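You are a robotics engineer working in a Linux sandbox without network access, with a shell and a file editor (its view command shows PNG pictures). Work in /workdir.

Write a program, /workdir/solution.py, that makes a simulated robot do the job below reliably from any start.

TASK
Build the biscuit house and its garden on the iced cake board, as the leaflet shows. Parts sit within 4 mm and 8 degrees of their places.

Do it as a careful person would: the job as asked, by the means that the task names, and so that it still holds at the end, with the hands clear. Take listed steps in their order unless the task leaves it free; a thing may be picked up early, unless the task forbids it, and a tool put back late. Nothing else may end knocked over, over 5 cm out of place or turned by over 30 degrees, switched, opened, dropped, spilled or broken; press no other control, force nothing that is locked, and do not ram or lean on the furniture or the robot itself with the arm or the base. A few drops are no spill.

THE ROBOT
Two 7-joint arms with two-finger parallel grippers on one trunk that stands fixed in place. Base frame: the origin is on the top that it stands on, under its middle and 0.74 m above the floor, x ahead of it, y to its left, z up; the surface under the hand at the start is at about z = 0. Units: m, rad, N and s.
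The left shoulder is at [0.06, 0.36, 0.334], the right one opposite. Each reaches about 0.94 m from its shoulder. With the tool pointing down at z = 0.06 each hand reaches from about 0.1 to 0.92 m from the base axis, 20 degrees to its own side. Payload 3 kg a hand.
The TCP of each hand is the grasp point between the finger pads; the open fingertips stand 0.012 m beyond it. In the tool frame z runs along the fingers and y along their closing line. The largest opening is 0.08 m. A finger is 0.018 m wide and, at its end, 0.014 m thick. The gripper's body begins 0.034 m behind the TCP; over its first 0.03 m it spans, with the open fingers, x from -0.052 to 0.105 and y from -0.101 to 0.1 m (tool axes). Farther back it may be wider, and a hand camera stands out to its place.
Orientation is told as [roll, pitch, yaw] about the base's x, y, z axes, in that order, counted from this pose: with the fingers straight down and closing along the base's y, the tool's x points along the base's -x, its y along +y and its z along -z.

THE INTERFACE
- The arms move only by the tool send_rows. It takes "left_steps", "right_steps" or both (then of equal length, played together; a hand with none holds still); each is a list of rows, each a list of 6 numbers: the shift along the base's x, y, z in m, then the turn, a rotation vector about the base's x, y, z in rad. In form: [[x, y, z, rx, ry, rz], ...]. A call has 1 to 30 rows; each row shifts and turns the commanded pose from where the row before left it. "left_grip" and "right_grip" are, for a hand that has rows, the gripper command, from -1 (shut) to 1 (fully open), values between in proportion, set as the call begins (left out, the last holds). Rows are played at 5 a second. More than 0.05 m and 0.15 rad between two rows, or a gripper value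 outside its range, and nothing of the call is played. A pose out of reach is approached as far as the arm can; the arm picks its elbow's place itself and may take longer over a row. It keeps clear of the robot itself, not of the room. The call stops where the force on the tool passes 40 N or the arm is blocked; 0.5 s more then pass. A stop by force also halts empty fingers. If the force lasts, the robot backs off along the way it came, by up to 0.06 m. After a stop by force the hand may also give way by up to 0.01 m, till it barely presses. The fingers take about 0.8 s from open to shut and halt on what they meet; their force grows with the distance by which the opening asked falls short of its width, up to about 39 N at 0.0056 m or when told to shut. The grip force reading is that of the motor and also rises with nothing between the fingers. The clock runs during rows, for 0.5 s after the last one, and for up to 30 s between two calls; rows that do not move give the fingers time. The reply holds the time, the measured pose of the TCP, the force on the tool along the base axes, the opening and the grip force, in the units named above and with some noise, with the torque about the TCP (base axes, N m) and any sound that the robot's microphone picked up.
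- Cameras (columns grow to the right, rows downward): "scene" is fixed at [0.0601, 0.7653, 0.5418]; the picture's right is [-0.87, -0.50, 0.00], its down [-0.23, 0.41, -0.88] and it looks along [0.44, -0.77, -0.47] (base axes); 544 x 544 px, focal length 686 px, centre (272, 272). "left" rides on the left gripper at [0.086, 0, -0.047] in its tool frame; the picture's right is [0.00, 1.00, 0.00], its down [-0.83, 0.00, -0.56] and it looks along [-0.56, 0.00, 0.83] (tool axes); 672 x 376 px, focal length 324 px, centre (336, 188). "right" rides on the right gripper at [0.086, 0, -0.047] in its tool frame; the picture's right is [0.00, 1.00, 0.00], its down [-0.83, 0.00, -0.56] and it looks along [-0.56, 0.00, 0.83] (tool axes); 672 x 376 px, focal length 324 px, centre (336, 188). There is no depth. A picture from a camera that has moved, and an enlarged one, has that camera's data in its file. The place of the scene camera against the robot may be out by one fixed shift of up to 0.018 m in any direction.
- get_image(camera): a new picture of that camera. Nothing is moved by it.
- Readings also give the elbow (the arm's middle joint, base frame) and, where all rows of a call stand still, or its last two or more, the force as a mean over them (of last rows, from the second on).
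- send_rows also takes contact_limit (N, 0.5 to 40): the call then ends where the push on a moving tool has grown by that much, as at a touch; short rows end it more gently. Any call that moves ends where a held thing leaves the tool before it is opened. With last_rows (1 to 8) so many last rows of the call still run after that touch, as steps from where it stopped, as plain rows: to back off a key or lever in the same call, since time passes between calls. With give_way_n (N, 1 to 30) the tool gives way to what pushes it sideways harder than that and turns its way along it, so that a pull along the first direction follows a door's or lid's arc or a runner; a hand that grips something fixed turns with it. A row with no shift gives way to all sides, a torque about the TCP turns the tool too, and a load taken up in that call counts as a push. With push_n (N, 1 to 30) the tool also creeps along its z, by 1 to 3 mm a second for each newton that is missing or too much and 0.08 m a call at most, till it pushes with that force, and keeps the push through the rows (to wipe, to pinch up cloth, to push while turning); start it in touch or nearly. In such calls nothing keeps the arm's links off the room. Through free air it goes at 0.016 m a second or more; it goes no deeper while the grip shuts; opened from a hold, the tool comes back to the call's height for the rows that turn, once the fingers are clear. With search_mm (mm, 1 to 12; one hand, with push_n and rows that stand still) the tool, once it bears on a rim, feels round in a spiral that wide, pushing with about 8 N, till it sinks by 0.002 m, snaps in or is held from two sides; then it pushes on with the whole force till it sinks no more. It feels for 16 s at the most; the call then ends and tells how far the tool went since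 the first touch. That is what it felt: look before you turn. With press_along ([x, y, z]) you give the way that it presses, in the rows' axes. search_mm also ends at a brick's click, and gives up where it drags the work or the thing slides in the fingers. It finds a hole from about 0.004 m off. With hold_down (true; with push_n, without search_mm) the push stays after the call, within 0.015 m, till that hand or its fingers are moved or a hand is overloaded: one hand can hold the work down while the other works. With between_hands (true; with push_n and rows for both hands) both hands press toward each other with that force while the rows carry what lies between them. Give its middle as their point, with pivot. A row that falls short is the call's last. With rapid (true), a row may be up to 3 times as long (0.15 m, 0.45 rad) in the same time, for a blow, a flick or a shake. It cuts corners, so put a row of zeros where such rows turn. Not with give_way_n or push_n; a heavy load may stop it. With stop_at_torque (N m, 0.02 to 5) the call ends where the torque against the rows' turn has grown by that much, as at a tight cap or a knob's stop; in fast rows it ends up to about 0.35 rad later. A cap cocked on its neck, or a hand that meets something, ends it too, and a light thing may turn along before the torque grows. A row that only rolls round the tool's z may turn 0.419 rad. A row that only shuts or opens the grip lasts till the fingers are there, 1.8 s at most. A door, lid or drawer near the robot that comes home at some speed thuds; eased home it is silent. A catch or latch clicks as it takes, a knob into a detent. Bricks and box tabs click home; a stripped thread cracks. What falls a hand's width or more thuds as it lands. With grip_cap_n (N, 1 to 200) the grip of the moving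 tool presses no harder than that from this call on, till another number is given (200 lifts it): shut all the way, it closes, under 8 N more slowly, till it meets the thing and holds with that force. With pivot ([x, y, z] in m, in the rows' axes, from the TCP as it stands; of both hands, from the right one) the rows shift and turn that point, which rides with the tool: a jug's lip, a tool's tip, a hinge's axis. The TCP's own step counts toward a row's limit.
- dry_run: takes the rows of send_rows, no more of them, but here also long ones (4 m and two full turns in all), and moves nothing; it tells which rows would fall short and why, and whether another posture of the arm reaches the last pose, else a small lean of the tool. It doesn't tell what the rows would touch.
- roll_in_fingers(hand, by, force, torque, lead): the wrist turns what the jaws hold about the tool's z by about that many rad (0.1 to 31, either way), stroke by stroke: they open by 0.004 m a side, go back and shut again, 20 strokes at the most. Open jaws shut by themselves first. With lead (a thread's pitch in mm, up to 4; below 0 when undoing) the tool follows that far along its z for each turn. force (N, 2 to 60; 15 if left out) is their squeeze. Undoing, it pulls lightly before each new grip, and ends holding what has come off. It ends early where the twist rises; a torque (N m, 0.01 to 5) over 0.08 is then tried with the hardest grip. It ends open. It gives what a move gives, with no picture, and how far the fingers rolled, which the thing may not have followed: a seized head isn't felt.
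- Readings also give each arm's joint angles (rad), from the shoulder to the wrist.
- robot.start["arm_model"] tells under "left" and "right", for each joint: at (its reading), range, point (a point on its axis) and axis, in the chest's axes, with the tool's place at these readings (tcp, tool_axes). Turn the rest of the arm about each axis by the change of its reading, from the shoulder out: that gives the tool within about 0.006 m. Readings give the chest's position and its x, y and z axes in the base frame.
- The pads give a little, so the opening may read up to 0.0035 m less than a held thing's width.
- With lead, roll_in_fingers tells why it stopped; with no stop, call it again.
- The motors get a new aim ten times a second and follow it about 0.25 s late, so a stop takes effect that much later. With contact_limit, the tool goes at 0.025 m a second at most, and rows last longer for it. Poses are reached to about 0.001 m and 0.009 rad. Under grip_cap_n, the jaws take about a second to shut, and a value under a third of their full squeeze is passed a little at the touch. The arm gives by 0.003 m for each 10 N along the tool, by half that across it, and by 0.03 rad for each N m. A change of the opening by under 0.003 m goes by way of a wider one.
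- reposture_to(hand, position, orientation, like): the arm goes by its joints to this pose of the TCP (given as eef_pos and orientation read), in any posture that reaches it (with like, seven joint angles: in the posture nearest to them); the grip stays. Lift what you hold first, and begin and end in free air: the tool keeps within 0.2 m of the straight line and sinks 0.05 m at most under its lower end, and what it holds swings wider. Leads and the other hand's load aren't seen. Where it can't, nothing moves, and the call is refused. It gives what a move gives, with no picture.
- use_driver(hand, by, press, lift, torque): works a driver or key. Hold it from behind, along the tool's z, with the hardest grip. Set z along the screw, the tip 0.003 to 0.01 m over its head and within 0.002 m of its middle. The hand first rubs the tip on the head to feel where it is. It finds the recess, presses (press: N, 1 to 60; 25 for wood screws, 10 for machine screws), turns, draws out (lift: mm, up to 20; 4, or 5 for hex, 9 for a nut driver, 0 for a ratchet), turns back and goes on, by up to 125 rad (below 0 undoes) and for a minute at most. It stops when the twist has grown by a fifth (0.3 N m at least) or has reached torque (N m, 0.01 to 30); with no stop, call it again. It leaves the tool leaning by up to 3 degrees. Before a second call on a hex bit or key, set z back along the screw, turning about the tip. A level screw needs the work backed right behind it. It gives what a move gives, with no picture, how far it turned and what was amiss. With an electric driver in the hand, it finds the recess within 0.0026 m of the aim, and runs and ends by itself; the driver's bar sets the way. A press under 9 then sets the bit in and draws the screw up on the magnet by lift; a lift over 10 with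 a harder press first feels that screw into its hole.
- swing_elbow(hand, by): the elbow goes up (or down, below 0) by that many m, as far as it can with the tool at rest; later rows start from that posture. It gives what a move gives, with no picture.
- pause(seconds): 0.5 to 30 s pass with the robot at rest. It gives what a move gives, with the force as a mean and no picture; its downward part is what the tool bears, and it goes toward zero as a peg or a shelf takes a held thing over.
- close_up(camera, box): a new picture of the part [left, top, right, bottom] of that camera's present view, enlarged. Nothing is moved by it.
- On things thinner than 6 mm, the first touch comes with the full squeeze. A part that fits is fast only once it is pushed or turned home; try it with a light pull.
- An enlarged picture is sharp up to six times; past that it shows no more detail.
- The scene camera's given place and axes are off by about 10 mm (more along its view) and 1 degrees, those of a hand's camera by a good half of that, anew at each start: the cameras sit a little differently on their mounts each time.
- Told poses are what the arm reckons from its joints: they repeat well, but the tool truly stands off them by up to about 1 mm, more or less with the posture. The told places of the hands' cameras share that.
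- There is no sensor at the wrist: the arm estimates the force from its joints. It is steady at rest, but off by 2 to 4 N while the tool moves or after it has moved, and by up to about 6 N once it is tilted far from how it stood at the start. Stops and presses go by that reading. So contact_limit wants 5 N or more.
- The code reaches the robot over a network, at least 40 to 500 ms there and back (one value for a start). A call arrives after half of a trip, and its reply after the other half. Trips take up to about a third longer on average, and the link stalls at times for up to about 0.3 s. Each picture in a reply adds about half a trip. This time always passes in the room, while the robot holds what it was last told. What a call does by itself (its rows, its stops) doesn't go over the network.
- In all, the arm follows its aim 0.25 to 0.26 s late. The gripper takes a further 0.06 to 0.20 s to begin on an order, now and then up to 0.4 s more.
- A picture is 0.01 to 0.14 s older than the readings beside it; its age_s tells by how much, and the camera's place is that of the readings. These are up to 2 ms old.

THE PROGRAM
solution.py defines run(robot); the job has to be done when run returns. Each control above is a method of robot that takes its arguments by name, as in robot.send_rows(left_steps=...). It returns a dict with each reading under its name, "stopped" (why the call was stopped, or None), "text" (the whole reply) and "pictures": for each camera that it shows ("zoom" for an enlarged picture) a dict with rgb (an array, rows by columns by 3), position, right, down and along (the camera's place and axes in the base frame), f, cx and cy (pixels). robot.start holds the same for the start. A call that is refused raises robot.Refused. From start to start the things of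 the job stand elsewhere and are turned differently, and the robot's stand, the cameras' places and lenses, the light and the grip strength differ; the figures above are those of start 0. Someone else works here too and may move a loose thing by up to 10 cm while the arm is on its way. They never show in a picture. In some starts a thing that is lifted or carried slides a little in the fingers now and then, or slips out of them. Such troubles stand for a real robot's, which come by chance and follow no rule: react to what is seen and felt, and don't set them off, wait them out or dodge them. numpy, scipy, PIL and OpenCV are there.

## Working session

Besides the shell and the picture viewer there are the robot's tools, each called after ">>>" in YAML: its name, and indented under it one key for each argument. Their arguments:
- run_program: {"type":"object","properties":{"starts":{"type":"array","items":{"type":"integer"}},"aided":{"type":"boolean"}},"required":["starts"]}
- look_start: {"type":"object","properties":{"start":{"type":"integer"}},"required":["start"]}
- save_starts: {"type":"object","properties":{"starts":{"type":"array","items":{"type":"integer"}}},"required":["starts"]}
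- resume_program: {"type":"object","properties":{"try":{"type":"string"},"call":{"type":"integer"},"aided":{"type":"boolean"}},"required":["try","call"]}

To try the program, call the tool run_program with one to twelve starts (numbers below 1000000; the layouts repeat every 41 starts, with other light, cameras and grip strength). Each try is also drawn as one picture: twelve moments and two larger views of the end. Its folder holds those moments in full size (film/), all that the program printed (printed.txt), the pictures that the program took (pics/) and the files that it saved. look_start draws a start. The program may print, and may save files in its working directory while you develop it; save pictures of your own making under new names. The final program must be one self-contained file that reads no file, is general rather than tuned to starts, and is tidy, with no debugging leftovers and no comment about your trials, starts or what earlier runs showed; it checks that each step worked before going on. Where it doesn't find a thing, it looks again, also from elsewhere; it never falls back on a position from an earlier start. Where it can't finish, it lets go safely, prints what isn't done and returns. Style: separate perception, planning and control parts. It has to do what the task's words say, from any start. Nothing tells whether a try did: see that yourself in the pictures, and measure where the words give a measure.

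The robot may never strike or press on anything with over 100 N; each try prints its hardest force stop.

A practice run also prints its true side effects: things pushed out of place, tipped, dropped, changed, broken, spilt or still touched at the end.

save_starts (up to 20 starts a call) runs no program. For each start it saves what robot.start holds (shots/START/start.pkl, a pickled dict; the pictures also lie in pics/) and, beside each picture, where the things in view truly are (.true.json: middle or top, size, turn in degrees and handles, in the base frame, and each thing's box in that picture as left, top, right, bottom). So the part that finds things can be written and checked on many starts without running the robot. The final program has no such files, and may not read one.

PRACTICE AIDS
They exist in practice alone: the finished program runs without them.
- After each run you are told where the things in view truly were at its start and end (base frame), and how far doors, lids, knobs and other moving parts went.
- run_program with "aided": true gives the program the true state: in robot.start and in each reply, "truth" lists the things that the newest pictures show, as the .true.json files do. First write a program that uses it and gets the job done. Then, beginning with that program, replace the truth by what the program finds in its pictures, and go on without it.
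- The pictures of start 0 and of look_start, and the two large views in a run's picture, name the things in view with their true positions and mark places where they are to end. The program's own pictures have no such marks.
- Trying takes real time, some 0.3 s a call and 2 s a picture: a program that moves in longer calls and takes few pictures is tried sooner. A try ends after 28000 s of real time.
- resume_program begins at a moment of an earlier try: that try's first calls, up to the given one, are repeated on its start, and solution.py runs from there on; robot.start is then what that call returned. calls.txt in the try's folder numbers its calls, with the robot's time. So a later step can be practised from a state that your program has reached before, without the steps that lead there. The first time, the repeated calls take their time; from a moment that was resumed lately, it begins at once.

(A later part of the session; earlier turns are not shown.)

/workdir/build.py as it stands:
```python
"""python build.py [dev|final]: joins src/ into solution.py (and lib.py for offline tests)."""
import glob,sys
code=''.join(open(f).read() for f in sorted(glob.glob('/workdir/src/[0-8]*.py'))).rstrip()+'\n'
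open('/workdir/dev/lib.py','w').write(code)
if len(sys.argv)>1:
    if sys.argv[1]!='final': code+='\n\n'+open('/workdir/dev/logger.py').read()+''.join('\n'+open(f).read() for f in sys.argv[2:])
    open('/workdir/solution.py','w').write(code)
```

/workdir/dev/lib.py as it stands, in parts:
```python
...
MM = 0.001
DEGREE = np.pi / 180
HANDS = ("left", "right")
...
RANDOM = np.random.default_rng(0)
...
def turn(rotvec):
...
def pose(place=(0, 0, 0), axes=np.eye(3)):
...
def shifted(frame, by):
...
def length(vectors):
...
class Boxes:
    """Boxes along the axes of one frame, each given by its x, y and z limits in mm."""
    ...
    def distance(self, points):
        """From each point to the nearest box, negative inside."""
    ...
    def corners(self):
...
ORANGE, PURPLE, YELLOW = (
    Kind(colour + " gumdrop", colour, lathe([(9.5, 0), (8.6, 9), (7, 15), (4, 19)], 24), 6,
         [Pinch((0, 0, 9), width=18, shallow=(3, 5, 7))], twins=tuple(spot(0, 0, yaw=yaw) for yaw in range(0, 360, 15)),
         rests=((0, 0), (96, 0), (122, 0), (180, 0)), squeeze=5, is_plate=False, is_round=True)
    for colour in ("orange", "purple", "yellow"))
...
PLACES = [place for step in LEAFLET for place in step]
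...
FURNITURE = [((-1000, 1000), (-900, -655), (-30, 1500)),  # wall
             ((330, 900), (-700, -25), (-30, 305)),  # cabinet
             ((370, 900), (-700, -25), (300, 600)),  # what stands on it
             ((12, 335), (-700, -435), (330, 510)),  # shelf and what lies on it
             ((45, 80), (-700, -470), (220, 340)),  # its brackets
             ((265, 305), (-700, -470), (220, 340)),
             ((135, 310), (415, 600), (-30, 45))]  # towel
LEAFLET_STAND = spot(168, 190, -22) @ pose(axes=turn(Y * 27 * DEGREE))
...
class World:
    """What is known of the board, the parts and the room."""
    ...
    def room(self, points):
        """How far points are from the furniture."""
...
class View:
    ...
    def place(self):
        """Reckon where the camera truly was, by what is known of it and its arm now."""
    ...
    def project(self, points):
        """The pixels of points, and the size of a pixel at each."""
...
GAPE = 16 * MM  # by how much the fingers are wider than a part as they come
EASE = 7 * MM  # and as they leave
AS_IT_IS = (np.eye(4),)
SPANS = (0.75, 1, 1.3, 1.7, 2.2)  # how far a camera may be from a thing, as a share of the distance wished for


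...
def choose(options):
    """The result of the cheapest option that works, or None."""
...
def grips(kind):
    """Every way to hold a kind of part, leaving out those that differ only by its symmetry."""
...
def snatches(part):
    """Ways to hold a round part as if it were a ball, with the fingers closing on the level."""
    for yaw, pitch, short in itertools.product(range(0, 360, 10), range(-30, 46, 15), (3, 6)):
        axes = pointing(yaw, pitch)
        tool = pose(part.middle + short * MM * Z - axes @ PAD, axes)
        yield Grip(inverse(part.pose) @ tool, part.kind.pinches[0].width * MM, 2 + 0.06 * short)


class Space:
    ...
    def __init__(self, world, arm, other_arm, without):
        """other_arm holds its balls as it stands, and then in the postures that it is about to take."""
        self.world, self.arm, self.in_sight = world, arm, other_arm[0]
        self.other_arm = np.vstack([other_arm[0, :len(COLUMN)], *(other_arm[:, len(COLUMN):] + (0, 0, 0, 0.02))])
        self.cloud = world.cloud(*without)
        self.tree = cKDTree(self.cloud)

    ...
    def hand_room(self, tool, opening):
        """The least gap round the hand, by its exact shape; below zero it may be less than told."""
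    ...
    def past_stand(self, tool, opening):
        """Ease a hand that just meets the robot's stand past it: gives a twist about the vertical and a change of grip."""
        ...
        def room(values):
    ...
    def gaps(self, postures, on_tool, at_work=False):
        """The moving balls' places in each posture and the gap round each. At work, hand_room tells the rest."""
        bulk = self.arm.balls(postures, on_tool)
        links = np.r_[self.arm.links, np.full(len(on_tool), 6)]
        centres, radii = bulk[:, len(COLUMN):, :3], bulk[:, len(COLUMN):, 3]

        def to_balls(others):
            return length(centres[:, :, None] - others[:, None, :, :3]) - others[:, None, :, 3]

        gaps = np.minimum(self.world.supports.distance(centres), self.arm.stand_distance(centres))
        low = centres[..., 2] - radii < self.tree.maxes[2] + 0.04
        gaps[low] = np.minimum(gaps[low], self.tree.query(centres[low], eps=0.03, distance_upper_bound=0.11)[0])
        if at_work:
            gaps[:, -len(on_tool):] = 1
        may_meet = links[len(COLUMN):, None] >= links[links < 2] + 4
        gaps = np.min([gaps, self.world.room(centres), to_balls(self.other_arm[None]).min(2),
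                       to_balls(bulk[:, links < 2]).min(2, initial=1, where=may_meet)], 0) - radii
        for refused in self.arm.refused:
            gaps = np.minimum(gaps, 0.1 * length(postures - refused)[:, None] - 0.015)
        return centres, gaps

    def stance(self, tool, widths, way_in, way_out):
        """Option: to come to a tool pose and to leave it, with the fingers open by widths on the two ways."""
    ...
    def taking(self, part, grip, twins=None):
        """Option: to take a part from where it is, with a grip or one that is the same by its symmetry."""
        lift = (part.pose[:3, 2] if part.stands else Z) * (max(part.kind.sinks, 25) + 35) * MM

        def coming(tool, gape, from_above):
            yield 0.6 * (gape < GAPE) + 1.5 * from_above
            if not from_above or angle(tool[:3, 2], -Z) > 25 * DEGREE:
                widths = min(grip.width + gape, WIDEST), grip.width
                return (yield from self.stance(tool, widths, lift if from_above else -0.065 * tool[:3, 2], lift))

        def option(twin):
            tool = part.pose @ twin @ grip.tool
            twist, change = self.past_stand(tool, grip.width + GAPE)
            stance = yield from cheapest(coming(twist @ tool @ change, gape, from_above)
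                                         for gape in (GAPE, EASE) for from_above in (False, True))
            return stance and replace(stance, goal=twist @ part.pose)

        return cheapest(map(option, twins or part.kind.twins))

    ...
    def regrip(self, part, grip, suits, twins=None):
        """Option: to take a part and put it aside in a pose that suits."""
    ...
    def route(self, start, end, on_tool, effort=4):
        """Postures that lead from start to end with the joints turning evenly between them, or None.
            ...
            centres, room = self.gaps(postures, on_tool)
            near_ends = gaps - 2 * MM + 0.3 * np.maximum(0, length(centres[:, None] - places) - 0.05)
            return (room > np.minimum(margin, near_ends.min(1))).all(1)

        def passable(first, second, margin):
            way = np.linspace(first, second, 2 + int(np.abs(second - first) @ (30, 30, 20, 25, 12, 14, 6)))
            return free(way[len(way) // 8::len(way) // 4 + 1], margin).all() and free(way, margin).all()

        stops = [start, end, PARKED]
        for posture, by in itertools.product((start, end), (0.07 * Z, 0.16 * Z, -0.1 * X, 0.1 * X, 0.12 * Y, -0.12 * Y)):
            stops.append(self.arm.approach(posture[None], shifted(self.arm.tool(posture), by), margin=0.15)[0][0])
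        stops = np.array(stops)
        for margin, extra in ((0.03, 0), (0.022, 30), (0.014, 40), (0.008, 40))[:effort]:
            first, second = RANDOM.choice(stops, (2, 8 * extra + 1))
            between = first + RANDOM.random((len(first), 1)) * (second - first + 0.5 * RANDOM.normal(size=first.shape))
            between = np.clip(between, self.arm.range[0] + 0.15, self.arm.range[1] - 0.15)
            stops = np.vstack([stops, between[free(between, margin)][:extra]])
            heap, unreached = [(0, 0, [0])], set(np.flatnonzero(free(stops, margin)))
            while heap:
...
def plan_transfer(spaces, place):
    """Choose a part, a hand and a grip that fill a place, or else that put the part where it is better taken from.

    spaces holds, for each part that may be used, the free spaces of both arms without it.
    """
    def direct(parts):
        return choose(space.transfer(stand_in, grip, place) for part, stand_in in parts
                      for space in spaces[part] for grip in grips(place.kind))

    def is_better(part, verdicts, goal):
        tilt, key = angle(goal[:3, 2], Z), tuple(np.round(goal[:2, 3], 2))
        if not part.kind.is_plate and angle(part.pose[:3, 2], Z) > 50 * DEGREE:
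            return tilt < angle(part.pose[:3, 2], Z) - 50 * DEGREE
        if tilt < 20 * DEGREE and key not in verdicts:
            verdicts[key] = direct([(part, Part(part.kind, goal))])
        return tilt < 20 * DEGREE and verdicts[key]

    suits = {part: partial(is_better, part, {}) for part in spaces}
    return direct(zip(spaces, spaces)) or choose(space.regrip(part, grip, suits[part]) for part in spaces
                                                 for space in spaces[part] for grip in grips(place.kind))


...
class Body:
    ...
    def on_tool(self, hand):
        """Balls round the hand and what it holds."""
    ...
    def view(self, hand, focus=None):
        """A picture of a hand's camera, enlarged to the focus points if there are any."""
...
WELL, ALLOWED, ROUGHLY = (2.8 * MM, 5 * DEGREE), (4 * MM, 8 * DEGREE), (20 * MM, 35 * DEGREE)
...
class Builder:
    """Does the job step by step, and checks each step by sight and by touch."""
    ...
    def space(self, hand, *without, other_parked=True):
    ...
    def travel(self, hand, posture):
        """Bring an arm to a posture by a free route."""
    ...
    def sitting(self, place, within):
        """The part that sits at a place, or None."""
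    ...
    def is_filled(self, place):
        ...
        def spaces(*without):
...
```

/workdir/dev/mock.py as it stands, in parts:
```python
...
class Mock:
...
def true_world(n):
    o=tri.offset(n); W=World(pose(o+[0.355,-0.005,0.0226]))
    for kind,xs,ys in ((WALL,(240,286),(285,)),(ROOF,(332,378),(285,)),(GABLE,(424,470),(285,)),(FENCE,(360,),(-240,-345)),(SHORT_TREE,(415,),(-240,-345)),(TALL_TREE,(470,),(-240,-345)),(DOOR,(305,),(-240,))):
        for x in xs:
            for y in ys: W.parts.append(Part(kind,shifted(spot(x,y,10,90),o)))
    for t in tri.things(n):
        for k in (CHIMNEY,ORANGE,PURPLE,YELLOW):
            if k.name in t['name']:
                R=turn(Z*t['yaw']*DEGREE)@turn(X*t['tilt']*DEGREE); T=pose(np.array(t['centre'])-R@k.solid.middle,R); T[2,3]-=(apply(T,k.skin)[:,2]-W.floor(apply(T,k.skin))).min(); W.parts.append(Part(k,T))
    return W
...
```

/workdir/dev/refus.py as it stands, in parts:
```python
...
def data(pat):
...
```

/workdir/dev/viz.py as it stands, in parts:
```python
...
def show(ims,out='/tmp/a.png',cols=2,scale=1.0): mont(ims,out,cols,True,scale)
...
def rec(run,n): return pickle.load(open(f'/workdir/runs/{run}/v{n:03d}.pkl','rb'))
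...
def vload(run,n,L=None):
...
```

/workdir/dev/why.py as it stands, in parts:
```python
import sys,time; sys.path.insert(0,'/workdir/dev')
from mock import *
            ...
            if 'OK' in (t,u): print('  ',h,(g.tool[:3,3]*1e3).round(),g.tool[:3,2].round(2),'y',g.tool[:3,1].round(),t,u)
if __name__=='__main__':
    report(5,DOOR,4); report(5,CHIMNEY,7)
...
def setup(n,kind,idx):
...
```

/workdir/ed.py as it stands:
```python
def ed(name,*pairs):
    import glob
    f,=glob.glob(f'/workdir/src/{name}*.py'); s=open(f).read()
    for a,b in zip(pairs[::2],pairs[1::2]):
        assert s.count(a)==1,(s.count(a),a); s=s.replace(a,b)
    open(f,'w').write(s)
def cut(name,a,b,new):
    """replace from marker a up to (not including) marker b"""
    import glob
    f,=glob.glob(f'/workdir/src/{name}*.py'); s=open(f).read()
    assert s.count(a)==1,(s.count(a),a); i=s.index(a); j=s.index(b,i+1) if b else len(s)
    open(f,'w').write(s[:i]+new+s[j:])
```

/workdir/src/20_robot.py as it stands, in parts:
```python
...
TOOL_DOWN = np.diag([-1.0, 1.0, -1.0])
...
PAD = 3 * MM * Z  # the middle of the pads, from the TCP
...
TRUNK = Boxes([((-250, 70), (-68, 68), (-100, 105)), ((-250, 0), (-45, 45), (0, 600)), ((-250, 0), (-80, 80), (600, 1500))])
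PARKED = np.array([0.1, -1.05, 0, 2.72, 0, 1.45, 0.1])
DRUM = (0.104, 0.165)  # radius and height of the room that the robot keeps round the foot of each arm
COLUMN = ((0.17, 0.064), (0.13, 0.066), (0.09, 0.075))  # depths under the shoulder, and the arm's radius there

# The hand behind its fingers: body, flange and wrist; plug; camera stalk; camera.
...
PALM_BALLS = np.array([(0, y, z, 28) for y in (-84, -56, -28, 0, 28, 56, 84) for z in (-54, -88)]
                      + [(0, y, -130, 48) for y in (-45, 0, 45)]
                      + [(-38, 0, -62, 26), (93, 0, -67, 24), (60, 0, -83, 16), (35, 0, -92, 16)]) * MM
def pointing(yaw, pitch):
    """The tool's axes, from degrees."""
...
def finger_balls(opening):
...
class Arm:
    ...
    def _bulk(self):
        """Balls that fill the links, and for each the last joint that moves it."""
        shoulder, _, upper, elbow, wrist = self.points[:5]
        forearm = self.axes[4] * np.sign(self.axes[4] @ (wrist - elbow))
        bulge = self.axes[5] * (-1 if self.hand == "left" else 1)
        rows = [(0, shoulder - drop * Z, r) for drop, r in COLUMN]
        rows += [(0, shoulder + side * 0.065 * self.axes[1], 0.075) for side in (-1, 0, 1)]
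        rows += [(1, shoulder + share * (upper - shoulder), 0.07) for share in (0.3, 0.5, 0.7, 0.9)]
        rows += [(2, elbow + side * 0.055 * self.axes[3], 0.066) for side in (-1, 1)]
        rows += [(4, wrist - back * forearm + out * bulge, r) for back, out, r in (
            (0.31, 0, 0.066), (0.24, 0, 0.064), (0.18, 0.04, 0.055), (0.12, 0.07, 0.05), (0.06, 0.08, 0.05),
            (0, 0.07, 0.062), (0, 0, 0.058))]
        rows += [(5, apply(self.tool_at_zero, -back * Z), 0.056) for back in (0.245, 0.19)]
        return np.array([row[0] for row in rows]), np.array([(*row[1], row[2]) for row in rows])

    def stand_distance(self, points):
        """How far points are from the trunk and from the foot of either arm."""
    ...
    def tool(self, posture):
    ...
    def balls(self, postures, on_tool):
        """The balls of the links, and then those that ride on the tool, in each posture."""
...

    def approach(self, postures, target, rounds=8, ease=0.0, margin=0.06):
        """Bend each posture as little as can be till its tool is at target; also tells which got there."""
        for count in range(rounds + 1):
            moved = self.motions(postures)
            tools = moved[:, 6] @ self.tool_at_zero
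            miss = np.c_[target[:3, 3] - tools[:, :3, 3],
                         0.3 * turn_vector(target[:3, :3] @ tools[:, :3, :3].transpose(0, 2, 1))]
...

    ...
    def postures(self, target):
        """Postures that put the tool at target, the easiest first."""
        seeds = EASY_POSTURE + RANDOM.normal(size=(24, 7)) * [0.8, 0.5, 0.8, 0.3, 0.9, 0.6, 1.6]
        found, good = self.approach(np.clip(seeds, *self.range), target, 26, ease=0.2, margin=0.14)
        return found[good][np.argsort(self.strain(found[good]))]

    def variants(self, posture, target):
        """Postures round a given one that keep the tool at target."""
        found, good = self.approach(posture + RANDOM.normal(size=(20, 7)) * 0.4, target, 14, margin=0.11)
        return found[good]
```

```bash
cd /workdir && cat > dev/brute.py <<'E'
import sys; sys.path.insert(0,'/workdir/dev')
from why import *
np.set_printoptions(suppress=True,linewidth=200,precision=2)
def armwhy(s,T,ways):
    P=s.arm.postures(T)[:8]
    if not len(P): return (-999,'ik')
    P=np.vstack([P]+[s.arm.variants(q,T) for q in P[:4]])
    A=[s.arm.approach(P,shifted(T,w)) for w in ways]; ok=A[0][1]&A[1][1]
    if not ok.any(): return (-998,'ikway',P[0].round(1))
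    best=(-997,)
    for q in np.stack([A[0][0],P,A[1][0]],1)[ok]:
        c,gp=s.gaps(q,PALM_BALLS,True); i,j=np.unravel_index(gp.argmin(),gp.shape); pt=c[i,j]; d=length(s.other_arm[:,:3]-pt)-s.other_arm[:,3]; own=s.arm.balls(q[i],PALM_BALLS)[0]; R=own[j+3,3]; do=length(own[:10,:3]-pt)-own[:10,3]
        o=dict(stand=s.arm.stand_distance(pt[None])[0],other=d.min(),room=s.world.room(pt[None])[0],sup=s.world.supports.distance(pt[None])[0],cloud=s.tree.query(pt)[0],**{'own%d'%k:x for k,x in enumerate(do)})
        k=min(o,key=lambda k:abs(o[k]-R-gp[i,j])); r=(round(gp[i,j]*1e3),'stage %d ball %d %s(%d)'%(i,j+3,k,d.argmin()),q[1].round(1).tolist())
        best=max(best,r)
    return best
if __name__=='__main__':
  n=int(sys.argv[1]); kind=globals()[sys.argv[2]]; idx=[k for k,_ in PLACES].index(kind); b,W,p=setup(n,kind,idx); S={h:b.space(h,p) for h in HANDS}; print(fmt(p.pose)); L=[]
  if kind.is_round:
    for i in range(40000):
        v=RANDOM.uniform((0,-45,3,-4,-1),(360,60,8,4,1)); ax=pointing(v[0],v[1])@turn(X*v[4]*float(sys.argv[3])*DEGREE); T=pose(p.middle-ax@(PAD+v[2]*MM*Z+v[3]*MM*X),ax)
        r=S['left'].hand_room(T,.025)
        if r>-.002: L.append((r,v,T))
  else:
    for g in grips(kind):
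        for tw in kind.twins:
            T=p.pose@tw@g.tool; a,c=S['left'].past_stand(T,g.width+GAPE); T=a@T@c; r=S['left'].hand_room(T,g.width+EASE)
            if r>-.002: L.append((r,np.r_[g.width*1e3,g.tool[2,3]*1e3,Rotation.from_matrix(T[:3,:3]@TOOL_DOWN).as_euler('xyz',degrees=True)],T))
  L.sort(key=lambda x:-x[0]); print(len(L))
  for r,v,T in L[:10]: print('%.1f'%(r*1e3),v.round(),*[armwhy(S[h],T,(.06*Z,.06*Z)) for h in HANDS])
E
(python dev/brute.py 1 YELLOW 0 > /tmp/l1.txt 2>&1 &) ; python dev/brute.py 11 ORANGE 0; python dev/brute.py 32 CHIMNEY;  python dev/brute.py 14 CHIMNEY; cat /tmp/l1.txt
```

```text
[ 194.5 -342.7   13.9] [ 122.    0. -146.]
168
2.5 [185. -22.   8.  -4.   1.] (1, 'stage 0 ball 17 other(5)', [0.8, 1.2, 0.7, 1.4, -0.4, 0.9, -1.6]) (-998, 'ikway', array([-0.3,  0.6,  0.6,  2.7,  2.4, -0.4,  0.9]))
2.3 [192. -22.   7.  -4.   0.] (10, 'stage 0 ball 17 other(5)', [0.7, 1.2, 0.8, 1.4, -0.5, 0.8, -1.5]) (-999, 'ik')
1.8 [188. -22.   6.  -3.   0.] (4, 'stage 0 ball 17 other(5)', [0.7, 1.2, 0.8, 1.4, -0.5, 0.9, -1.5]) (-999, 'ik')
1.5 [193. -21.   8.  -3.  -1.] (-2, 'stage 0 ball 17 other(5)', [0.8, 1.1, 0.7, 1.5, -0.4, 0.8, -1.5]) (22, 'stage 1 ball 17 cloud(21)', [-0.2, 0.6, 0.5, 2.7, 2.5, -0.4, 0.8])
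1.5 [156. -30.   8.   2.   1.] (18, 'stage 0 ball 17 other(5)', [0.8, 1.4, 1.0, 0.9, -0.6, 1.4, -2.1]) (-999, 'ik')
1.2 [191. -23.   6.  -1.  -1.] (13, 'stage 0 ball 19 other(44)', [0.6, 1.3, 0.9, 1.4, -0.6, 0.9, -1.4]) (-999, 'ik')
1.2 [188. -22.   5.  -2.   0.] (-3, 'stage 0 ball 17 other(5)', [0.8, 1.1, 0.7, 1.4, -0.3, 0.8, -1.6]) (35, 'stage 1 ball 18 cloud(21)', [0.5, 0.6, -0.4, 2.7, -2.6, -0.4, -0.6])
1.1 [190. -21.   7.  -3.   0.] (8, 'stage 0 ball 17 other(5)', [0.7, 1.2, 0.9, 1.4, -0.6, 0.9, -1.4]) (17, 'stage 1 ball 17 cloud(21)', [-0.2, 0.6, 0.5, 2.7, 2.5, -0.4, 0.8])
0.9 [151. -30.   6.   1.   0.] (8, 'stage 0 ball 17 other(4)', [0.9, 1.4, 0.8, 0.8, -0.4, 1.5, -2.2]) (-999, 'ik')
0.7 [194. -22.   5.  -2.   0.] (12, 'stage 0 ball 19 other(44)', [0.6, 1.4, 1.0, 1.4, -0.9, 0.9, -1.3]) (36, 'stage 0 ball 38 own0(3)', [0.6, 0.6, -0.5, 2.7, -2.5, -0.4, -0.8])
[ 192. -406.   10.] [  0.   0. 170.]
11
10.0 [ 24.  40.   0.  60. -10.] (-999, 'ik') (-23, 'stage 0 ball 19 room(21)', [0.7, 0.5, -0.8, 2.8, 0.3, 1.1, -0.3])
10.0 [ 24.  42.   0.  60. -10.] (-999, 'ik') (-24, 'stage 0 ball 19 room(21)', [0.6, 0.4, -0.7, 2.8, 0.2, 1.1, -0.3])
10.0 [ 24.  41.   0. -30. 170.] (-999, 'ik') (-999, 'ik')
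10.0 [ 24.  45.   0. -30. 170.] (-999, 'ik') (-999, 'ik')
9.2 [ 24.  44.   0. -45. 170.] (-999, 'ik') (-6, 'stage 0 ball 19 room(21)', [1.6, -0.3, -2.0, 2.9, -0.5, 1.0, -2.8])
8.4 [ 24.  40.   0.  49. -10.] (-999, 'ik') (-12, 'stage 0 ball 19 room(21)', [-1.5, 0.4, 1.0, 2.9, -0.5, 1.0, 0.3])
6.2 [ 24.  40.   0. -45. 170.] (-999, 'ik') (-4, 'stage 0 ball 19 room(21)', [1.5, -0.4, -2.0, 2.9, -0.6, 1.0, -2.7])
4.1 [ 24.  41.  -0. -19. 167.] (-999, 'ik') (-998, 'ikway', array([ 0.3,  0.5, -0.8,  2.8, -2.5, -0.4, -0.8]))
4.0 [ 24.  44.  -0.  45. -10.] (-999, 'ik') (-6, 'stage 0 ball 19 room(21)', [1.6, -0.3, -2.0, 2.9, -0.5, 1.0, 0.3])
3.7 [ 24.  46.  -0. -19. 167.] (-999, 'ik') (-999, 'ik')
[ 197. -411.   -0.] [  0.   0. -55.]
24
10.0 [ 24.  40.   0.  60. -55.] (-999, 'ik') (-4, 'stage 0 ball 16 room(21)', [-1.1, 0.4, 0.3, 2.8, 0.1, 1.0, 0.1])
10.0 [ 24.  42.   0.  60. -55.] (-999, 'ik') (-6, 'stage 0 ball 16 room(21)', [-1.1, 0.4, 0.4, 2.8, 0.1, 1.0, 0.2])
10.0 [ 24.  41.  -0. -30. 125.] (-999, 'ik') (-999, 'ik')
10.0 [ 24.  45.  -0. -30. 125.] (-999, 'ik') (-999, 'ik')
8.3 [ 24.  44.   0.  45. -55.] (-999, 'ik') (-999, 'ik')
8.0 [38. 42.  0. 60. 35.] (39, 'stage 1 ball 20 cloud(0)', [0.6, 1.6, 1.1, 1.3, -0.1, 0.7, 1.5]) (39, 'stage 1 ball 20 cloud(21)', [1.2, 0.5, -0.8, 2.9, 0.1, 0.9, -0.4])
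7.6 [ 24.  44.   0. -45. 125.] (-999, 'ik') (-48, 'stage 1 ball 12 room(3)', [0.9, -0.7, -2.0, 2.9, -0.7, 1.0, -2.3])
5.5 [ 24.  40.   0.  45. -55.] (-999, 'ik') (-38, 'stage 1 ball 12 room(3)', [0.5, -1.6, -2.0, 2.8, -1.3, 1.7, 1.2])
5.1 [38. 44. -0. 45. 31.] (33, 'stage 0 ball 17 other(44)', [0.7, 1.4, 0.9, 1.2, -0.2, 0.7, 1.7]) (-999, 'ik')
4.3 [38. 40. -0. 49. 31.] (38, 'stage 0 ball 17 other(44)', [0.7, 1.5, 1.0, 1.2, -0.2, 0.7, 1.6]) (-999, 'ik')
[ 181. -377.   -0.] [ 0.  0. 38.]
102
1.1 [168. -29.   7.  -4.  -1.] (0, 'stage 0 ball 17 other(4)', [1.1, 1.5, 0.7, 0.6, -0.2, 1.4, -2.0]) (-999, 'ik')
1.0 [152. -34.   6.  -2.   1.] (-999, 'ik') (-999, 'ik')
0.7 [166. -30.   7.  -2.  -0.] (4, 'stage 0 ball 17 other(4)', [1.1, 1.5, 0.7, 0.5, -0.3, 1.5, -2.1]) (-999, 'ik')
0.6 [153. -36.   7.   1.   1.] (-999, 'ik') (-999, 'ik')
0.5 [166. -30.   7.  -2.  -1.] (-999, 'ik') (-999, 'ik')
0.4 [170. -31.   7.   0.  -1.] (5, 'stage 0 ball 17 other(4)', [1.0, 1.4, 0.7, 0.7, -0.2, 1.4, -2.0]) (-999, 'ik')
0.4 [166. -30.   7.  -1.  -0.] (-999, 'ik') (-999, 'ik')
0.3 [157. -34.   5.  -1.  -1.] (-999, 'ik') (-999, 'ik')
0.2 [156. -35.   5.   1.  -1.] (-999, 'ik') (-999, 'ik')
0.2 [153. -34.   6.  -2.  -1.] (-999, 'ik') (-999, 'ik')
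```

```bash
cd /workdir && cat > /tmp/e.py <<'E'
from ed import *
ed('20','margin=0.06):','margin=0.05):','26, ease=0.2, margin=0.14)','26, ease=0.2, margin=0.08)','14, margin=0.11)','14, margin=0.08)',
'''COLUMN = ((0.17, 0.064), (0.13, 0.066), (0.09, 0.075))  # depths under the shoulder, and the arm's radius there
''','',
'for drop, r in COLUMN]','for drop, r in ((0.17, 0.064), (0.13, 0.066), (0.09, 0.075))]')
ed('40','''        self.other_arm = np.vstack([other_arm[0, :len(COLUMN)], *(other_arm[:, len(COLUMN):] + (0, 0, 0, 0.02))])
''','''        shoulder, rest = np.split(other_arm, [np.sum(arm.links == 0)], axis=1)
        self.other_arm = np.vstack([*shoulder, *(rest + (0, 0, 0, 0.02))])
''',
'''        centres, radii = bulk[:, len(COLUMN):, :3], bulk[:, len(COLUMN):, 3]
''','''        centres, radii = bulk[:, links > 0, :3], bulk[:, links > 0, 3]
''','links[len(COLUMN):, None]','links[links > 0, None]',
'''        lift = (part.pose[:3, 2] if part.stands else Z) * (max(part.kind.sinks, 25) + 35) * MM
''','''        lift = part.pose[:3, 2] * (max(part.kind.sinks, 25) + 35) * MM if part.stands else 0.04 * Z
''',
'''    return direct(zip(spaces, spaces)) or choose(space.regrip(part, grip, suits[part]) for part in spaces
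                                                 for space in spaces[part] for grip in grips(place.kind))
''','''    transfer = direct(zip(spaces, spaces)) or choose(space.regrip(part, grip, suits[part]) for part in spaces
                                                     for space in spaces[part] for grip in grips(place.kind))
    return transfer and replace(transfer, place=place)
''')
E
python - < /tmp/e.py && python build.py && sed -i 's/own\[j+3,3\]/own[j+6,3]/; s/(i,j+3,k/(i,j+6,k/' dev/brute.py && sed -i "s/T\[2,3\]-=(apply(T,k.skin)\[:,2\]-W.floor(apply(T,k.skin))).min(); /T[2,3]-=(apply(T,k.skin)[:,2]-W.floor(apply(T,k.skin))).min()*(t['tilt']>0); /" dev/mock.py; (python dev/loose.py .17 1 11 > /tmp/l1.txt 2>&1 &); timeout 500 python dev/loose.py .17 14 15 22 32 > /tmp/l2.txt 2>&1; cat /tmp/l1.txt /tmp/l2.txt | sed -E 's/ +/ /g; s/\[ /[/g'
cat > /tmp/r.py <<'E'
import sys; sys.path.insert(0,'/workdir/dev')
from viz import *
ims=[]
for run in ('012_start2','013_start7','012_start0'):
  W=World(rec(run,60)['board']); B=Boxes(FURNITURE[4:6],W.board); C=B.corners()
  for n in range(len(glob.glob(f'/workdir/runs/{run}/v*.pkl'))):
    d=rec(run,n); p=d['picture']; loc=(C-p['position'])@np.column_stack([p['right'],p['down'],p['along']]); u=loc[:,:2]/loc[:,2:]*p['f']+(p['cx'],p['cy'])
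    k=((loc[:,2]>0)&(u>0).all(1)&(u<(672,376)).all(1)).sum()
    if k>=3: ims.append((k,run,n))
print(sorted(ims)[::-1][:8])
E
python /tmp/r.py
```

```text
1 yellow r=122 21s NOROUTE l [0. -30. 170.] [5. -5. 17.] room [1. 1.] ASIDE! yel; l [-0. 15. 60.] [2. 1. 19.] room [5. 81.]
11 orange r=132 23s NOPLAN
14 chimney r=146 3s l [0. -34. -152.] [0. 5. 39.] room [16. 3.]
14 yellow r=165 3s l [0. 23. -2.] [-3. -3. 18.] room [5. 3.]
15 yellow r=136 10s l [0. -23. -146.] [-2. -4. 18.] room [2. 3.] ASIDE! yel; l [0. 15. -15.] [-2. -2. 19.] room [5. 30.]
22 chimney r=151 4s r [-17. -8. 174.] [4. 0. 40.] room [21. 3.]
22 yellow r=129 18s l [0. -30. -132.] [-5. 0. 18.] room [2. 2.] ASIDE! yel; l [-0. 15. 60.] [-1. -2. 19.] room [5. 81.]
32 chimney r=140 57s NOPLAN
[(np.int64(11), '013_start7', 58), (np.int64(11), '012_start2', 58), (np.int64(11), '012_start0', 60), (np.int64(4), '013_start7', 139), (np.int64(4), '012_start2', 60)]
```

```bash
cd /workdir && cat > /tmp/r.py <<'E'
import sys; sys.path.insert(0,'/workdir/dev')
from viz import *
ims=[]
for run,n in (('013_start7',58),('012_start0',60),('013_start7',139),('012_start2',60),('017_start1',14),('017_start1',17)):
    v=vload(run,n); W=World(v.d['board']); im=np.clip(255*(v.rgb/255)**.7,0,255).astype('u1').copy()
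    for lim in FURNITURE[3:6]:
        C=Boxes([lim],W.board).corners(); u,s=v.project(C)
        for i in range(8):
            for b in (1,2,4):
                if i&b==0 and min(s[i],s[i|b])*v.focal>.01: cv2.line(im,tuple(np.int32(u[i]).tolist()),tuple(np.int32(u[i|b]).tolist()),(255,0,0))
    ims.append(im)
show(ims,scale=.9)
E
python /tmp/r.py
```

```text
(no output)
```

View /tmp/a.png

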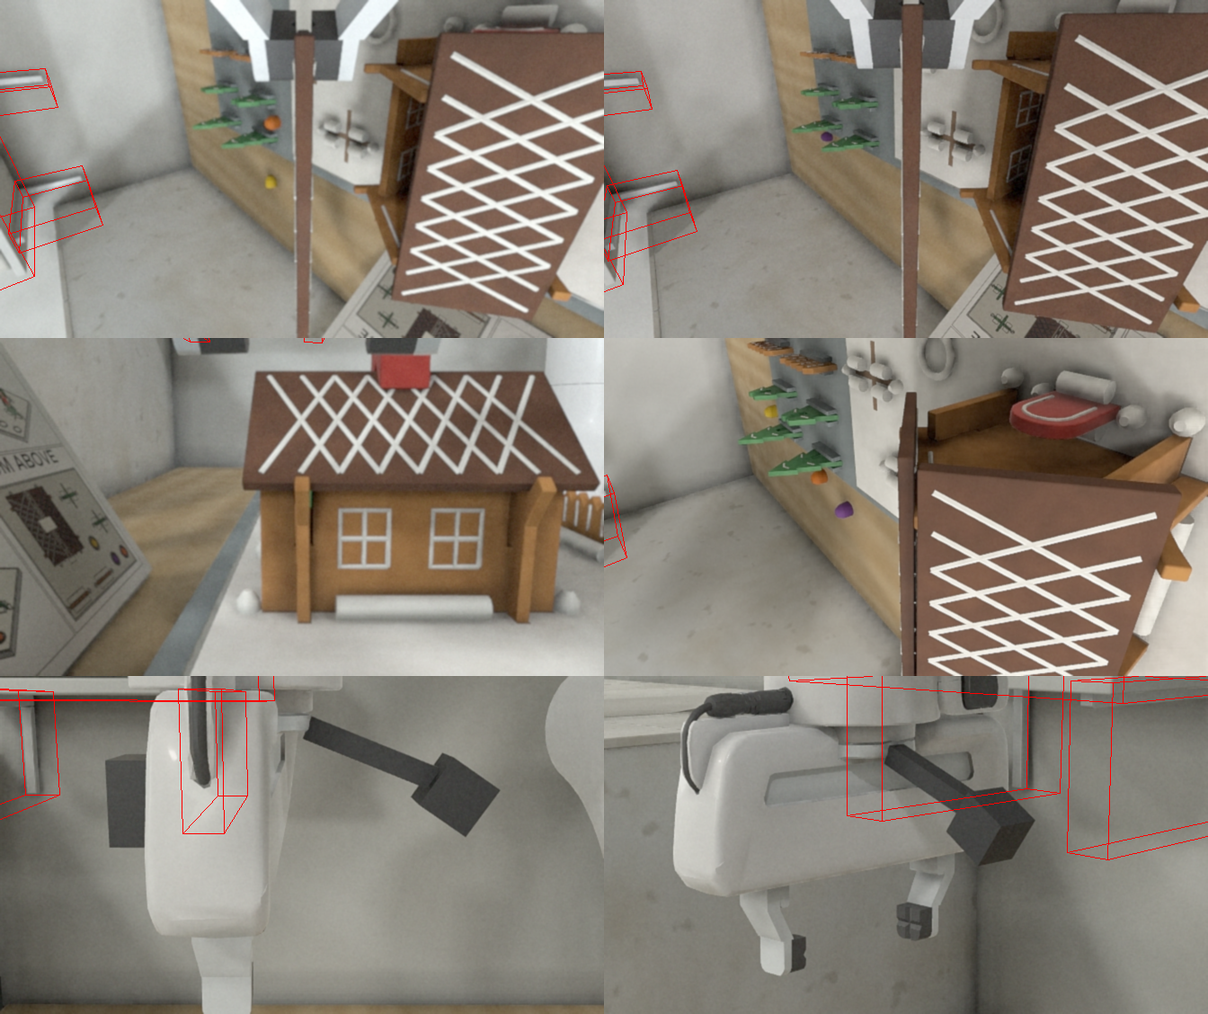

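```bash
cd /workdir && cat > /tmp/e.py <<'E'
from ed import *
ed('10','''             ((45, 80), (-700, -470), (220, 340)),  # its brackets
             ((265, 305), (-700, -470), (220, 340)),
''','''             ((45, 305), (-700, -470), (308, 340)),  # its brackets
             ((45, 305), (-700, -635), (215, 340)),
''')
E
python - < /tmp/e.py && python build.py; (python dev/brute.py 11 ORANGE 0 > /tmp/l1.txt 2>&1 &); timeout 500 python dev/loose.py .17 32;  python dev/brute.py 32 CHIMNEY; python dev/brute.py 1 YELLOW 0;  cat /tmp/l1.txt
```

```text
32 chimney r=140 4s r [  0.  49. -10.] [-2.  0. 40.] room [21.  8.]
[ 192. -406.    2.] [  0.   0. 170.]
10
10.0 [ 24.  42.   0.  60. -10.] (-999, 'ik') (23, 'stage 0 ball 18 room(21)', [0.7, 0.5, -0.7, 2.7, 0.3, 1.1, -0.4])
10.0 [ 24.  41.   0. -30. 170.] (-999, 'ik') (-999, 'ik')
10.0 [ 24.  45.   0. -30. 170.] (-999, 'ik') (-999, 'ik')
8.4 [ 24.  40.   0.  49. -10.] (-999, 'ik') (25, 'stage 0 ball 19 room(21)', [0.6, 0.3, -0.7, 2.9, 0.2, 0.9, -0.2])
7.5 [ 24.  40.   0.  60. -10.] (-999, 'ik') (26, 'stage 0 ball 18 room(21)', [0.6, 0.5, -0.7, 2.8, 0.3, 1.1, -0.3])
4.5 [ 24.  44.   0. -45. 170.] (-999, 'ik') (16, 'stage 0 ball 19 room(21)', [0.8, 0.3, -0.9, 2.9, 0.3, 0.9, -3.4])
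4.1 [ 24.  41.  -0. -19. 167.] (-999, 'ik') (-999, 'ik')
4.0 [ 24.  44.  -0.  45. -10.] (-999, 'ik') (16, 'stage 0 ball 19 room(21)', [0.7, 0.2, -0.8, 2.9, 0.2, 0.8, -0.2])
3.7 [ 24.  46.  -0. -19. 167.] (-999, 'ik') (-999, 'ik')
3.5 [ 24.  40.   0. -45. 170.] (-999, 'ik') (20, 'stage 0 ball 19 room(21)', [0.7, 0.3, -0.8, 2.9, 0.2, 0.8, -3.4])
[ 181.  -377.     0.5] [ 0.  0. 38.]
112
1.5 [152. -34.   6.  -2.   1.] (-999, 'ik') (-999, 'ik')
1.1 [153. -36.   7.   1.   1.] (-999, 'ik') (-999, 'ik')
1.1 [168. -29.   7.  -4.  -1.] (18, 'stage 1 ball 17 other(2)', [1.0, 1.5, 0.9, 0.6, -0.4, 1.4, -2.0]) (-999, 'ik')
0.8 [157. -34.   5.  -1.  -1.] (-999, 'ik') (-999, 'ik')
0.7 [166. -30.   7.  -2.  -0.] (16, 'stage 1 ball 17 other(2)', [1.1, 1.6, 0.8, 0.5, -0.4, 1.5, -2.1]) (-999, 'ik')
0.7 [153. -34.   6.  -2.  -1.] (-999, 'ik') (-999, 'ik')
0.5 [166. -30.   7.  -2.  -1.] (-999, 'ik') (-999, 'ik')
0.4 [146. -36.   7.   0.   0.] (-999, 'ik') (-999, 'ik')
0.4 [170. -31.   7.   0.  -1.] (21, 'stage 0 ball 19 other(42)', [1.0, 1.5, 0.9, 0.7, -0.5, 1.4, -1.9]) (-999, 'ik')
0.4 [166. -30.   7.  -1.  -0.] (-999, 'ik') (-999, 'ik')
[ 194.5 -342.7   13.9] [ 122.    0. -146.]
168
2.5 [185. -22.   8.  -4.   1.] (14, 'stage 0 ball 19 other(44)', [0.8, 1.2, 0.7, 1.4, -0.4, 0.9, -1.6]) (13, 'stage 1 ball 17 cloud(21)', [-0.2, 0.6, 0.5, 2.7, 2.6, -0.4, 0.7])
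2.3 [192. -22.   7.  -4.   0.] (11, 'stage 0 ball 19 other(44)', [0.9, 1.1, 0.6, 1.4, -0.2, 0.8, -1.6]) (-999, 'ik')
1.8 [188. -22.   6.  -3.   0.] (14, 'stage 0 ball 19 other(44)', [0.8, 1.2, 0.7, 1.4, -0.4, 0.9, -1.6]) (-999, 'ik')
1.5 [193. -21.   8.  -3.  -1.] (9, 'stage 0 ball 19 other(44)', [0.8, 1.1, 0.7, 1.5, -0.3, 0.8, -1.5]) (25, 'stage 1 ball 17 cloud(21)', [-0.2, 0.6, 0.6, 2.7, 2.4, -0.4, 0.9])
1.5 [156. -30.   8.   2.   1.] (18, 'stage 1 ball 17 other(2)', [1.1, 1.3, 0.4, 0.9, -0.0, 1.3, -2.3]) (-999, 'ik')
1.2 [191. -23.   6.  -1.  -1.] (13, 'stage 0 ball 19 other(44)', [0.8, 1.1, 0.7, 1.4, -0.3, 0.8, -1.6]) (-999, 'ik')
1.2 [188. -22.   5.  -2.   0.] (15, 'stage 0 ball 19 other(44)', [0.8, 1.1, 0.7, 1.4, -0.3, 0.8, -1.6]) (35, 'stage 1 ball 18 cloud(21)', [0.5, 0.6, -0.4, 2.7, -2.6, -0.4, -0.6])
1.1 [190. -21.   7.  -3.   0.] (12, 'stage 0 ball 19 other(44)', [0.8, 1.1, 0.7, 1.4, -0.3, 0.8, -1.6]) (20, 'stage 1 ball 17 cloud(21)', [-0.2, 0.6, 0.6, 2.7, 2.4, -0.4, 0.9])
0.9 [151. -30.   6.   1.   0.] (21, 'stage 0 ball 19 other(42)', [0.9, 1.4, 0.8, 0.8, -0.4, 1.5, -2.2]) (-999, 'ik')
0.7 [194. -22.   5.  -2.   0.] (12, 'stage 0 ball 19 other(44)', [0.8, 1.1, 0.7, 1.5, -0.3, 0.8, -1.5]) (36, 'stage 0 ball 38 own0(3)', [0.6, 0.6, -0.5, 2.7, -2.5, -0.4, -0.8])
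```

```bash
cd /workdir && cat > /tmp/e.py <<'E'
from ed import *
ed('40','range(-30, 46, 15), (3, 6)):','range(-30, 46, 15), (3, 7)):',
'range(0, 360, 10), range(-30','range(0, 360, 15), range(-30',
'part.middle + short * MM * Z - axes @ PAD','part.middle - axes @ (PAD + short * MM * Z)',
'''        stops = [start, end, PARKED]
        for posture, by in itertools.product((start, end), (0.07 * Z, 0.16 * Z, -0.1 * X, 0.1 * X, 0.12 * Y, -0.12 * Y)):
''','''        stops = [start, end, PARKED]
        for posture, by in itertools.product((start, end), SIDESTEPS):
''',
'''AS_IT_IS = (np.eye(4),)
''','''AS_IT_IS = (np.eye(4),)
SIDESTEPS = [0.07 * Z, 0.16 * Z] + [0.11 * way + rise * Z for way in (X, -X, Y, -Y) for rise in (0, 0.07)]
''')
E
python - < /tmp/e.py && python build.py; (python dev/loose.py .17 1 > /tmp/l1.txt 2>&1 &); timeout 500 python dev/loose.py .17 11 14;  cat /tmp/l1.txt
cat > dev/only.py <<'E'
Builder.open_places=lambda self:[p for p in self.world.steps[-1] if not self.is_filled(p)]
Builder.not_done=lambda self:[p.kind.name for p in self.world.steps[-1] if not self.sitting(p,ALLOWED)]
E
python build.py dev dev/only.py
```

```text
11 orange  r=132 39s NOROUTE l [  0. -30. 156.] [-1.  7.  2.] room [1. 1.] ASIDE ora; r [ -0.  17. 154.] [ 0. 10. 11.] room [4. 4.] ASIDE! ora; r [  0. -15. -90.] [ 0.  3. 19.] room [  5. 185.]
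14 chimney r=146 2s l [   0.  -34. -152.] [ 0.  5. 39.] room [16.  3.]
14 yellow  r=165 2s l [ 0. 23. -2.] [-3. -3. 18.] room [5. 3.]
1 yellow  r=122 15s NOROUTE l [  0. -30. 170.] [ 5. -5. 17.] room [1. 1.] ASIDE! yel; l [-0. 15. 60.] [ 2.  1. 19.] room [ 5. 81.]
```

```bash
cd /workdir && cat > /tmp/r.py <<'E'
import sys; sys.path.insert(0,'/workdir/dev')
from why import *
np.set_printoptions(suppress=True,linewidth=200,precision=2)
b,W,p=setup(1,YELLOW,16); s=b.space('left',p); ax=pointing(168,-29); T=pose(p.middle-ax@(PAD+7*MM*Z-3.8*MM*X),ax)
st=choose([s.stance(T,(.025,.018),.04*Z,.04*Z)]); q=st.postures[0]; print(q)
s=b.space('left')
for w in (.08,.034,.025):
    on=np.vstack([PALM_BALLS,finger_balls(w)]); c,g=s.gaps(q[None],on); print(w,[(int(j),round(g[0,j]*1e3)) for j in np.argsort(g[0])[:8]]); t=time.time(); print([bool(s.route(PARKED,q,on)) for i in range(4)],time.time()-t)
for by in SIDESTEPS:
    q1,ok=s.arm.approach(q[None],shifted(s.arm.tool(q),by),margin=.15); c1,g1=s.gaps(np.linspace(q,q1[0],12),on); need=np.minimum(.008,g-2*MM+.3*np.maximum(0,length(c1-c)-.05)); d=g1-need; i,j=np.unravel_index(d.argmin(),d.shape)
    print(by,ok,q1[0],i,j,round(d.min()*1e3),round(g1[i,j]*1e3))
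E
python /tmp/r.py
```

```text
[ 1.15  1.28  0.32  0.77  0.13  1.37 -2.11]
0.08 [(32, -3), (10, 10), (38, 16), (11, 16), (9, 21), (36, 22), (21, 25), (23, 26)]
[False, False, True, False] 5.51300835609436
0.034 [(32, -3), (10, 10), (38, 11), (36, 14), (11, 16), (9, 21), (39, 23), (21, 25)]
[False, True, True, False] 5.261796951293945
0.025 [(32, -3), (10, 10), (38, 11), (36, 13), (11, 16), (9, 21), (39, 22), (21, 25)]
[False, False, False, True] 5.314782619476318
[0.   0.   0.07] [ True] [ 1.13  1.14  0.34  0.84  0.14  1.43 -2.08] 11 13 -37 -29
[0.   0.   0.16] [ True] [ 1.13  1.06  0.35  0.76  0.15  1.58 -2.03] 11 11 -94 -86
[0.11 0.   0.  ] [False] [ 1.04  1.38  0.35  0.56  0.06  1.48 -2.2 ] 11 10 1 9
[0.11 0.   0.07] [False] [ 1.04  1.28  0.35  0.56  0.07  1.57 -2.17] 11 11 -52 -44
[-0.11  0.    0.  ] [ True] [ 1.22  1.13  0.36  1.07  0.16  1.16 -2.02] 11 36 -105 -97
[-0.11  0.    0.07] [ True] [ 1.21  1.01  0.37  1.12  0.17  1.23 -1.98] 11 11 -88 -80
[0.   0.11 0.  ] [ True] [ 0.97  0.84  0.36  1.6   0.2   1.01 -2.23] 11 27 -3 5
[0.   0.11 0.07] [ True] [ 0.95  0.71  0.38  1.62  0.22  1.11 -2.21] 11 13 -40 -32
[ 0.   -0.11  0.  ] [False] [ 1.19  1.44  0.46  0.49 -0.01  1.33 -2.03] 11 10 -19 -12
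[ 0.   -0.11  0.07] [False] [ 1.19  1.35  0.47  0.5  -0.01  1.41 -1.99] 11 13 -30 -22
```

```bash
cd /workdir && cat > /tmp/r2.py <<'E'
import sys; sys.path.insert(0,'/workdir/dev')
from why import *
np.set_printoptions(suppress=True,linewidth=200,precision=2)
b=Builder(Mock(1)); R=b.body.arms['right']
for q in (PARKED,[.1,-1.05,0,2.45,0,1.5,.1],[.1,-1.05,0,2.45,0,1.1,.1],[.1,-1.05,0,2.3,0,1.5,.1]):
    B=R.balls(np.array(q),b.body.on_tool('right'))[0]; T=R.tool(np.array(q)); print(T[:3,3],T[:3,2],(B[:,:3]+B[:,3:]).max(0),(B[:,:3]-B[:,3:]).min(0))
E
python /tmp/r2.py; sed -i 's/^b,W,p=setup/PARKED[:]=[.1,-1.05,0,2.45,0,1.5,.1]; b,W,p=setup/' /tmp/r.py; python /tmp/r.py; python - <<'E'
import sys,re,glob; sys.path.insert(0,'/workdir/dev')
from refus import *
D=[d for d in data('01[23]*') if d['ok']]
for h in HANDS:
    z=[(lambda B:(B[:,2]+B[:,3]).max())(A[h].balls(d['b'],PALM_BALLS)[0]) for d in D if d['h']==h]; print(h,np.percentile(z,[50,90,99,100]))
E
```

```text
[ 0.31 -0.34  0.4 ] [ 0.02  0.   -1.  ] [ 0.37 -0.21  0.7 ] [-0.26 -0.5   0.1 ]
[ 0.32 -0.33  0.53] [ 0.24  0.02 -0.97] [ 0.37 -0.22  0.82] [-0.26 -0.5   0.1 ]
[ 0.38 -0.33  0.6 ] [ 0.6   0.06 -0.8 ] [ 0.4  -0.22  0.85] [-0.26 -0.5   0.1 ]
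[ 0.32 -0.33  0.6 ] [ 0.38  0.04 -0.92] [ 0.36 -0.22  0.89] [-0.26 -0.5   0.1 ]
[ 1.15  1.28  0.32  0.77  0.13  1.37 -2.11]
0.08 [(32, -3), (10, 10), (38, 16), (11, 16), (9, 21), (36, 22), (21, 25), (23, 26)]
[True, True, True, True] 0.9776124954223633
0.034 [(32, -3), (10, 10), (38, 11), (36, 14), (11, 16), (9, 21), (39, 23), (21, 25)]
[True, True, True, True] 0.9426734447479248
0.025 [(32, -3), (10, 10), (38, 11), (36, 13), (11, 16), (9, 21), (39, 22), (21, 25)]
[True, True, True, True] 1.0389156341552734
[0.   0.   0.07] [ True] [ 1.13  1.14  0.34  0.84  0.14  1.43 -2.08] 2 10 2 9
[0.   0.   0.16] [ True] [ 1.13  1.06  0.35  0.76  0.15  1.58 -2.03] 11 13 1 9
[0.11 0.   0.  ] [False] [ 1.04  1.38  0.35  0.56  0.06  1.48 -2.2 ] 0 10 2 10
[0.11 0.   0.07] [False] [ 1.04  1.28  0.35  0.56  0.07  1.57 -2.17] 8 13 -4 4
[-0.11  0.    0.  ] [ True] [ 1.22  1.13  0.36  1.07  0.16  1.16 -2.02] 11 36 -105 -97
[-0.11  0.    0.07] [ True] [ 1.21  1.01  0.37  1.12  0.17  1.23 -1.98] 11 11 -88 -80
[0.   0.11 0.  ] [ True] [ 0.97  0.84  0.36  1.6   0.2   1.01 -2.23] 11 27 -3 5
[0.   0.11 0.07] [ True] [ 0.95  0.71  0.38  1.62  0.22  1.11 -2.21] 11 27 -1 7
[ 0.   -0.11  0.  ] [False] [ 1.19  1.44  0.46  0.49 -0.01  1.33 -2.03] 11 10 -19 -12
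[ 0.   -0.11  0.07] [False] [ 1.19  1.35  0.47  0.5  -0.01  1.41 -1.99] 11 11 -18 -10
left [0.71 0.76 0.79 0.86]
right [0.72 0.76 0.86 0.93]
```

```bash
cd /workdir && python - <<'E'
from ed import *
ed('20','PARKED = np.array([0.1, -1.05, 0, 2.72, 0, 1.45, 0.1])','PARKED = np.array([0.1, -1.05, 0, 2.45, 0, 1.55, 0.1])')
E
cat > /tmp/probe.py <<'E'
_sb=Builder.stand_back
def _sb1(self):
    _sb(self); T=pose((0.42,0.15,0.45),pointing(-90,-72)); self.travel('left',self.body.arms['left'].postures(T)[0]); self.body.view('left')
Builder.stand_back=_sb1
E
python build.py dev dev/only.py /tmp/probe.py
```

```text
(no output)
```

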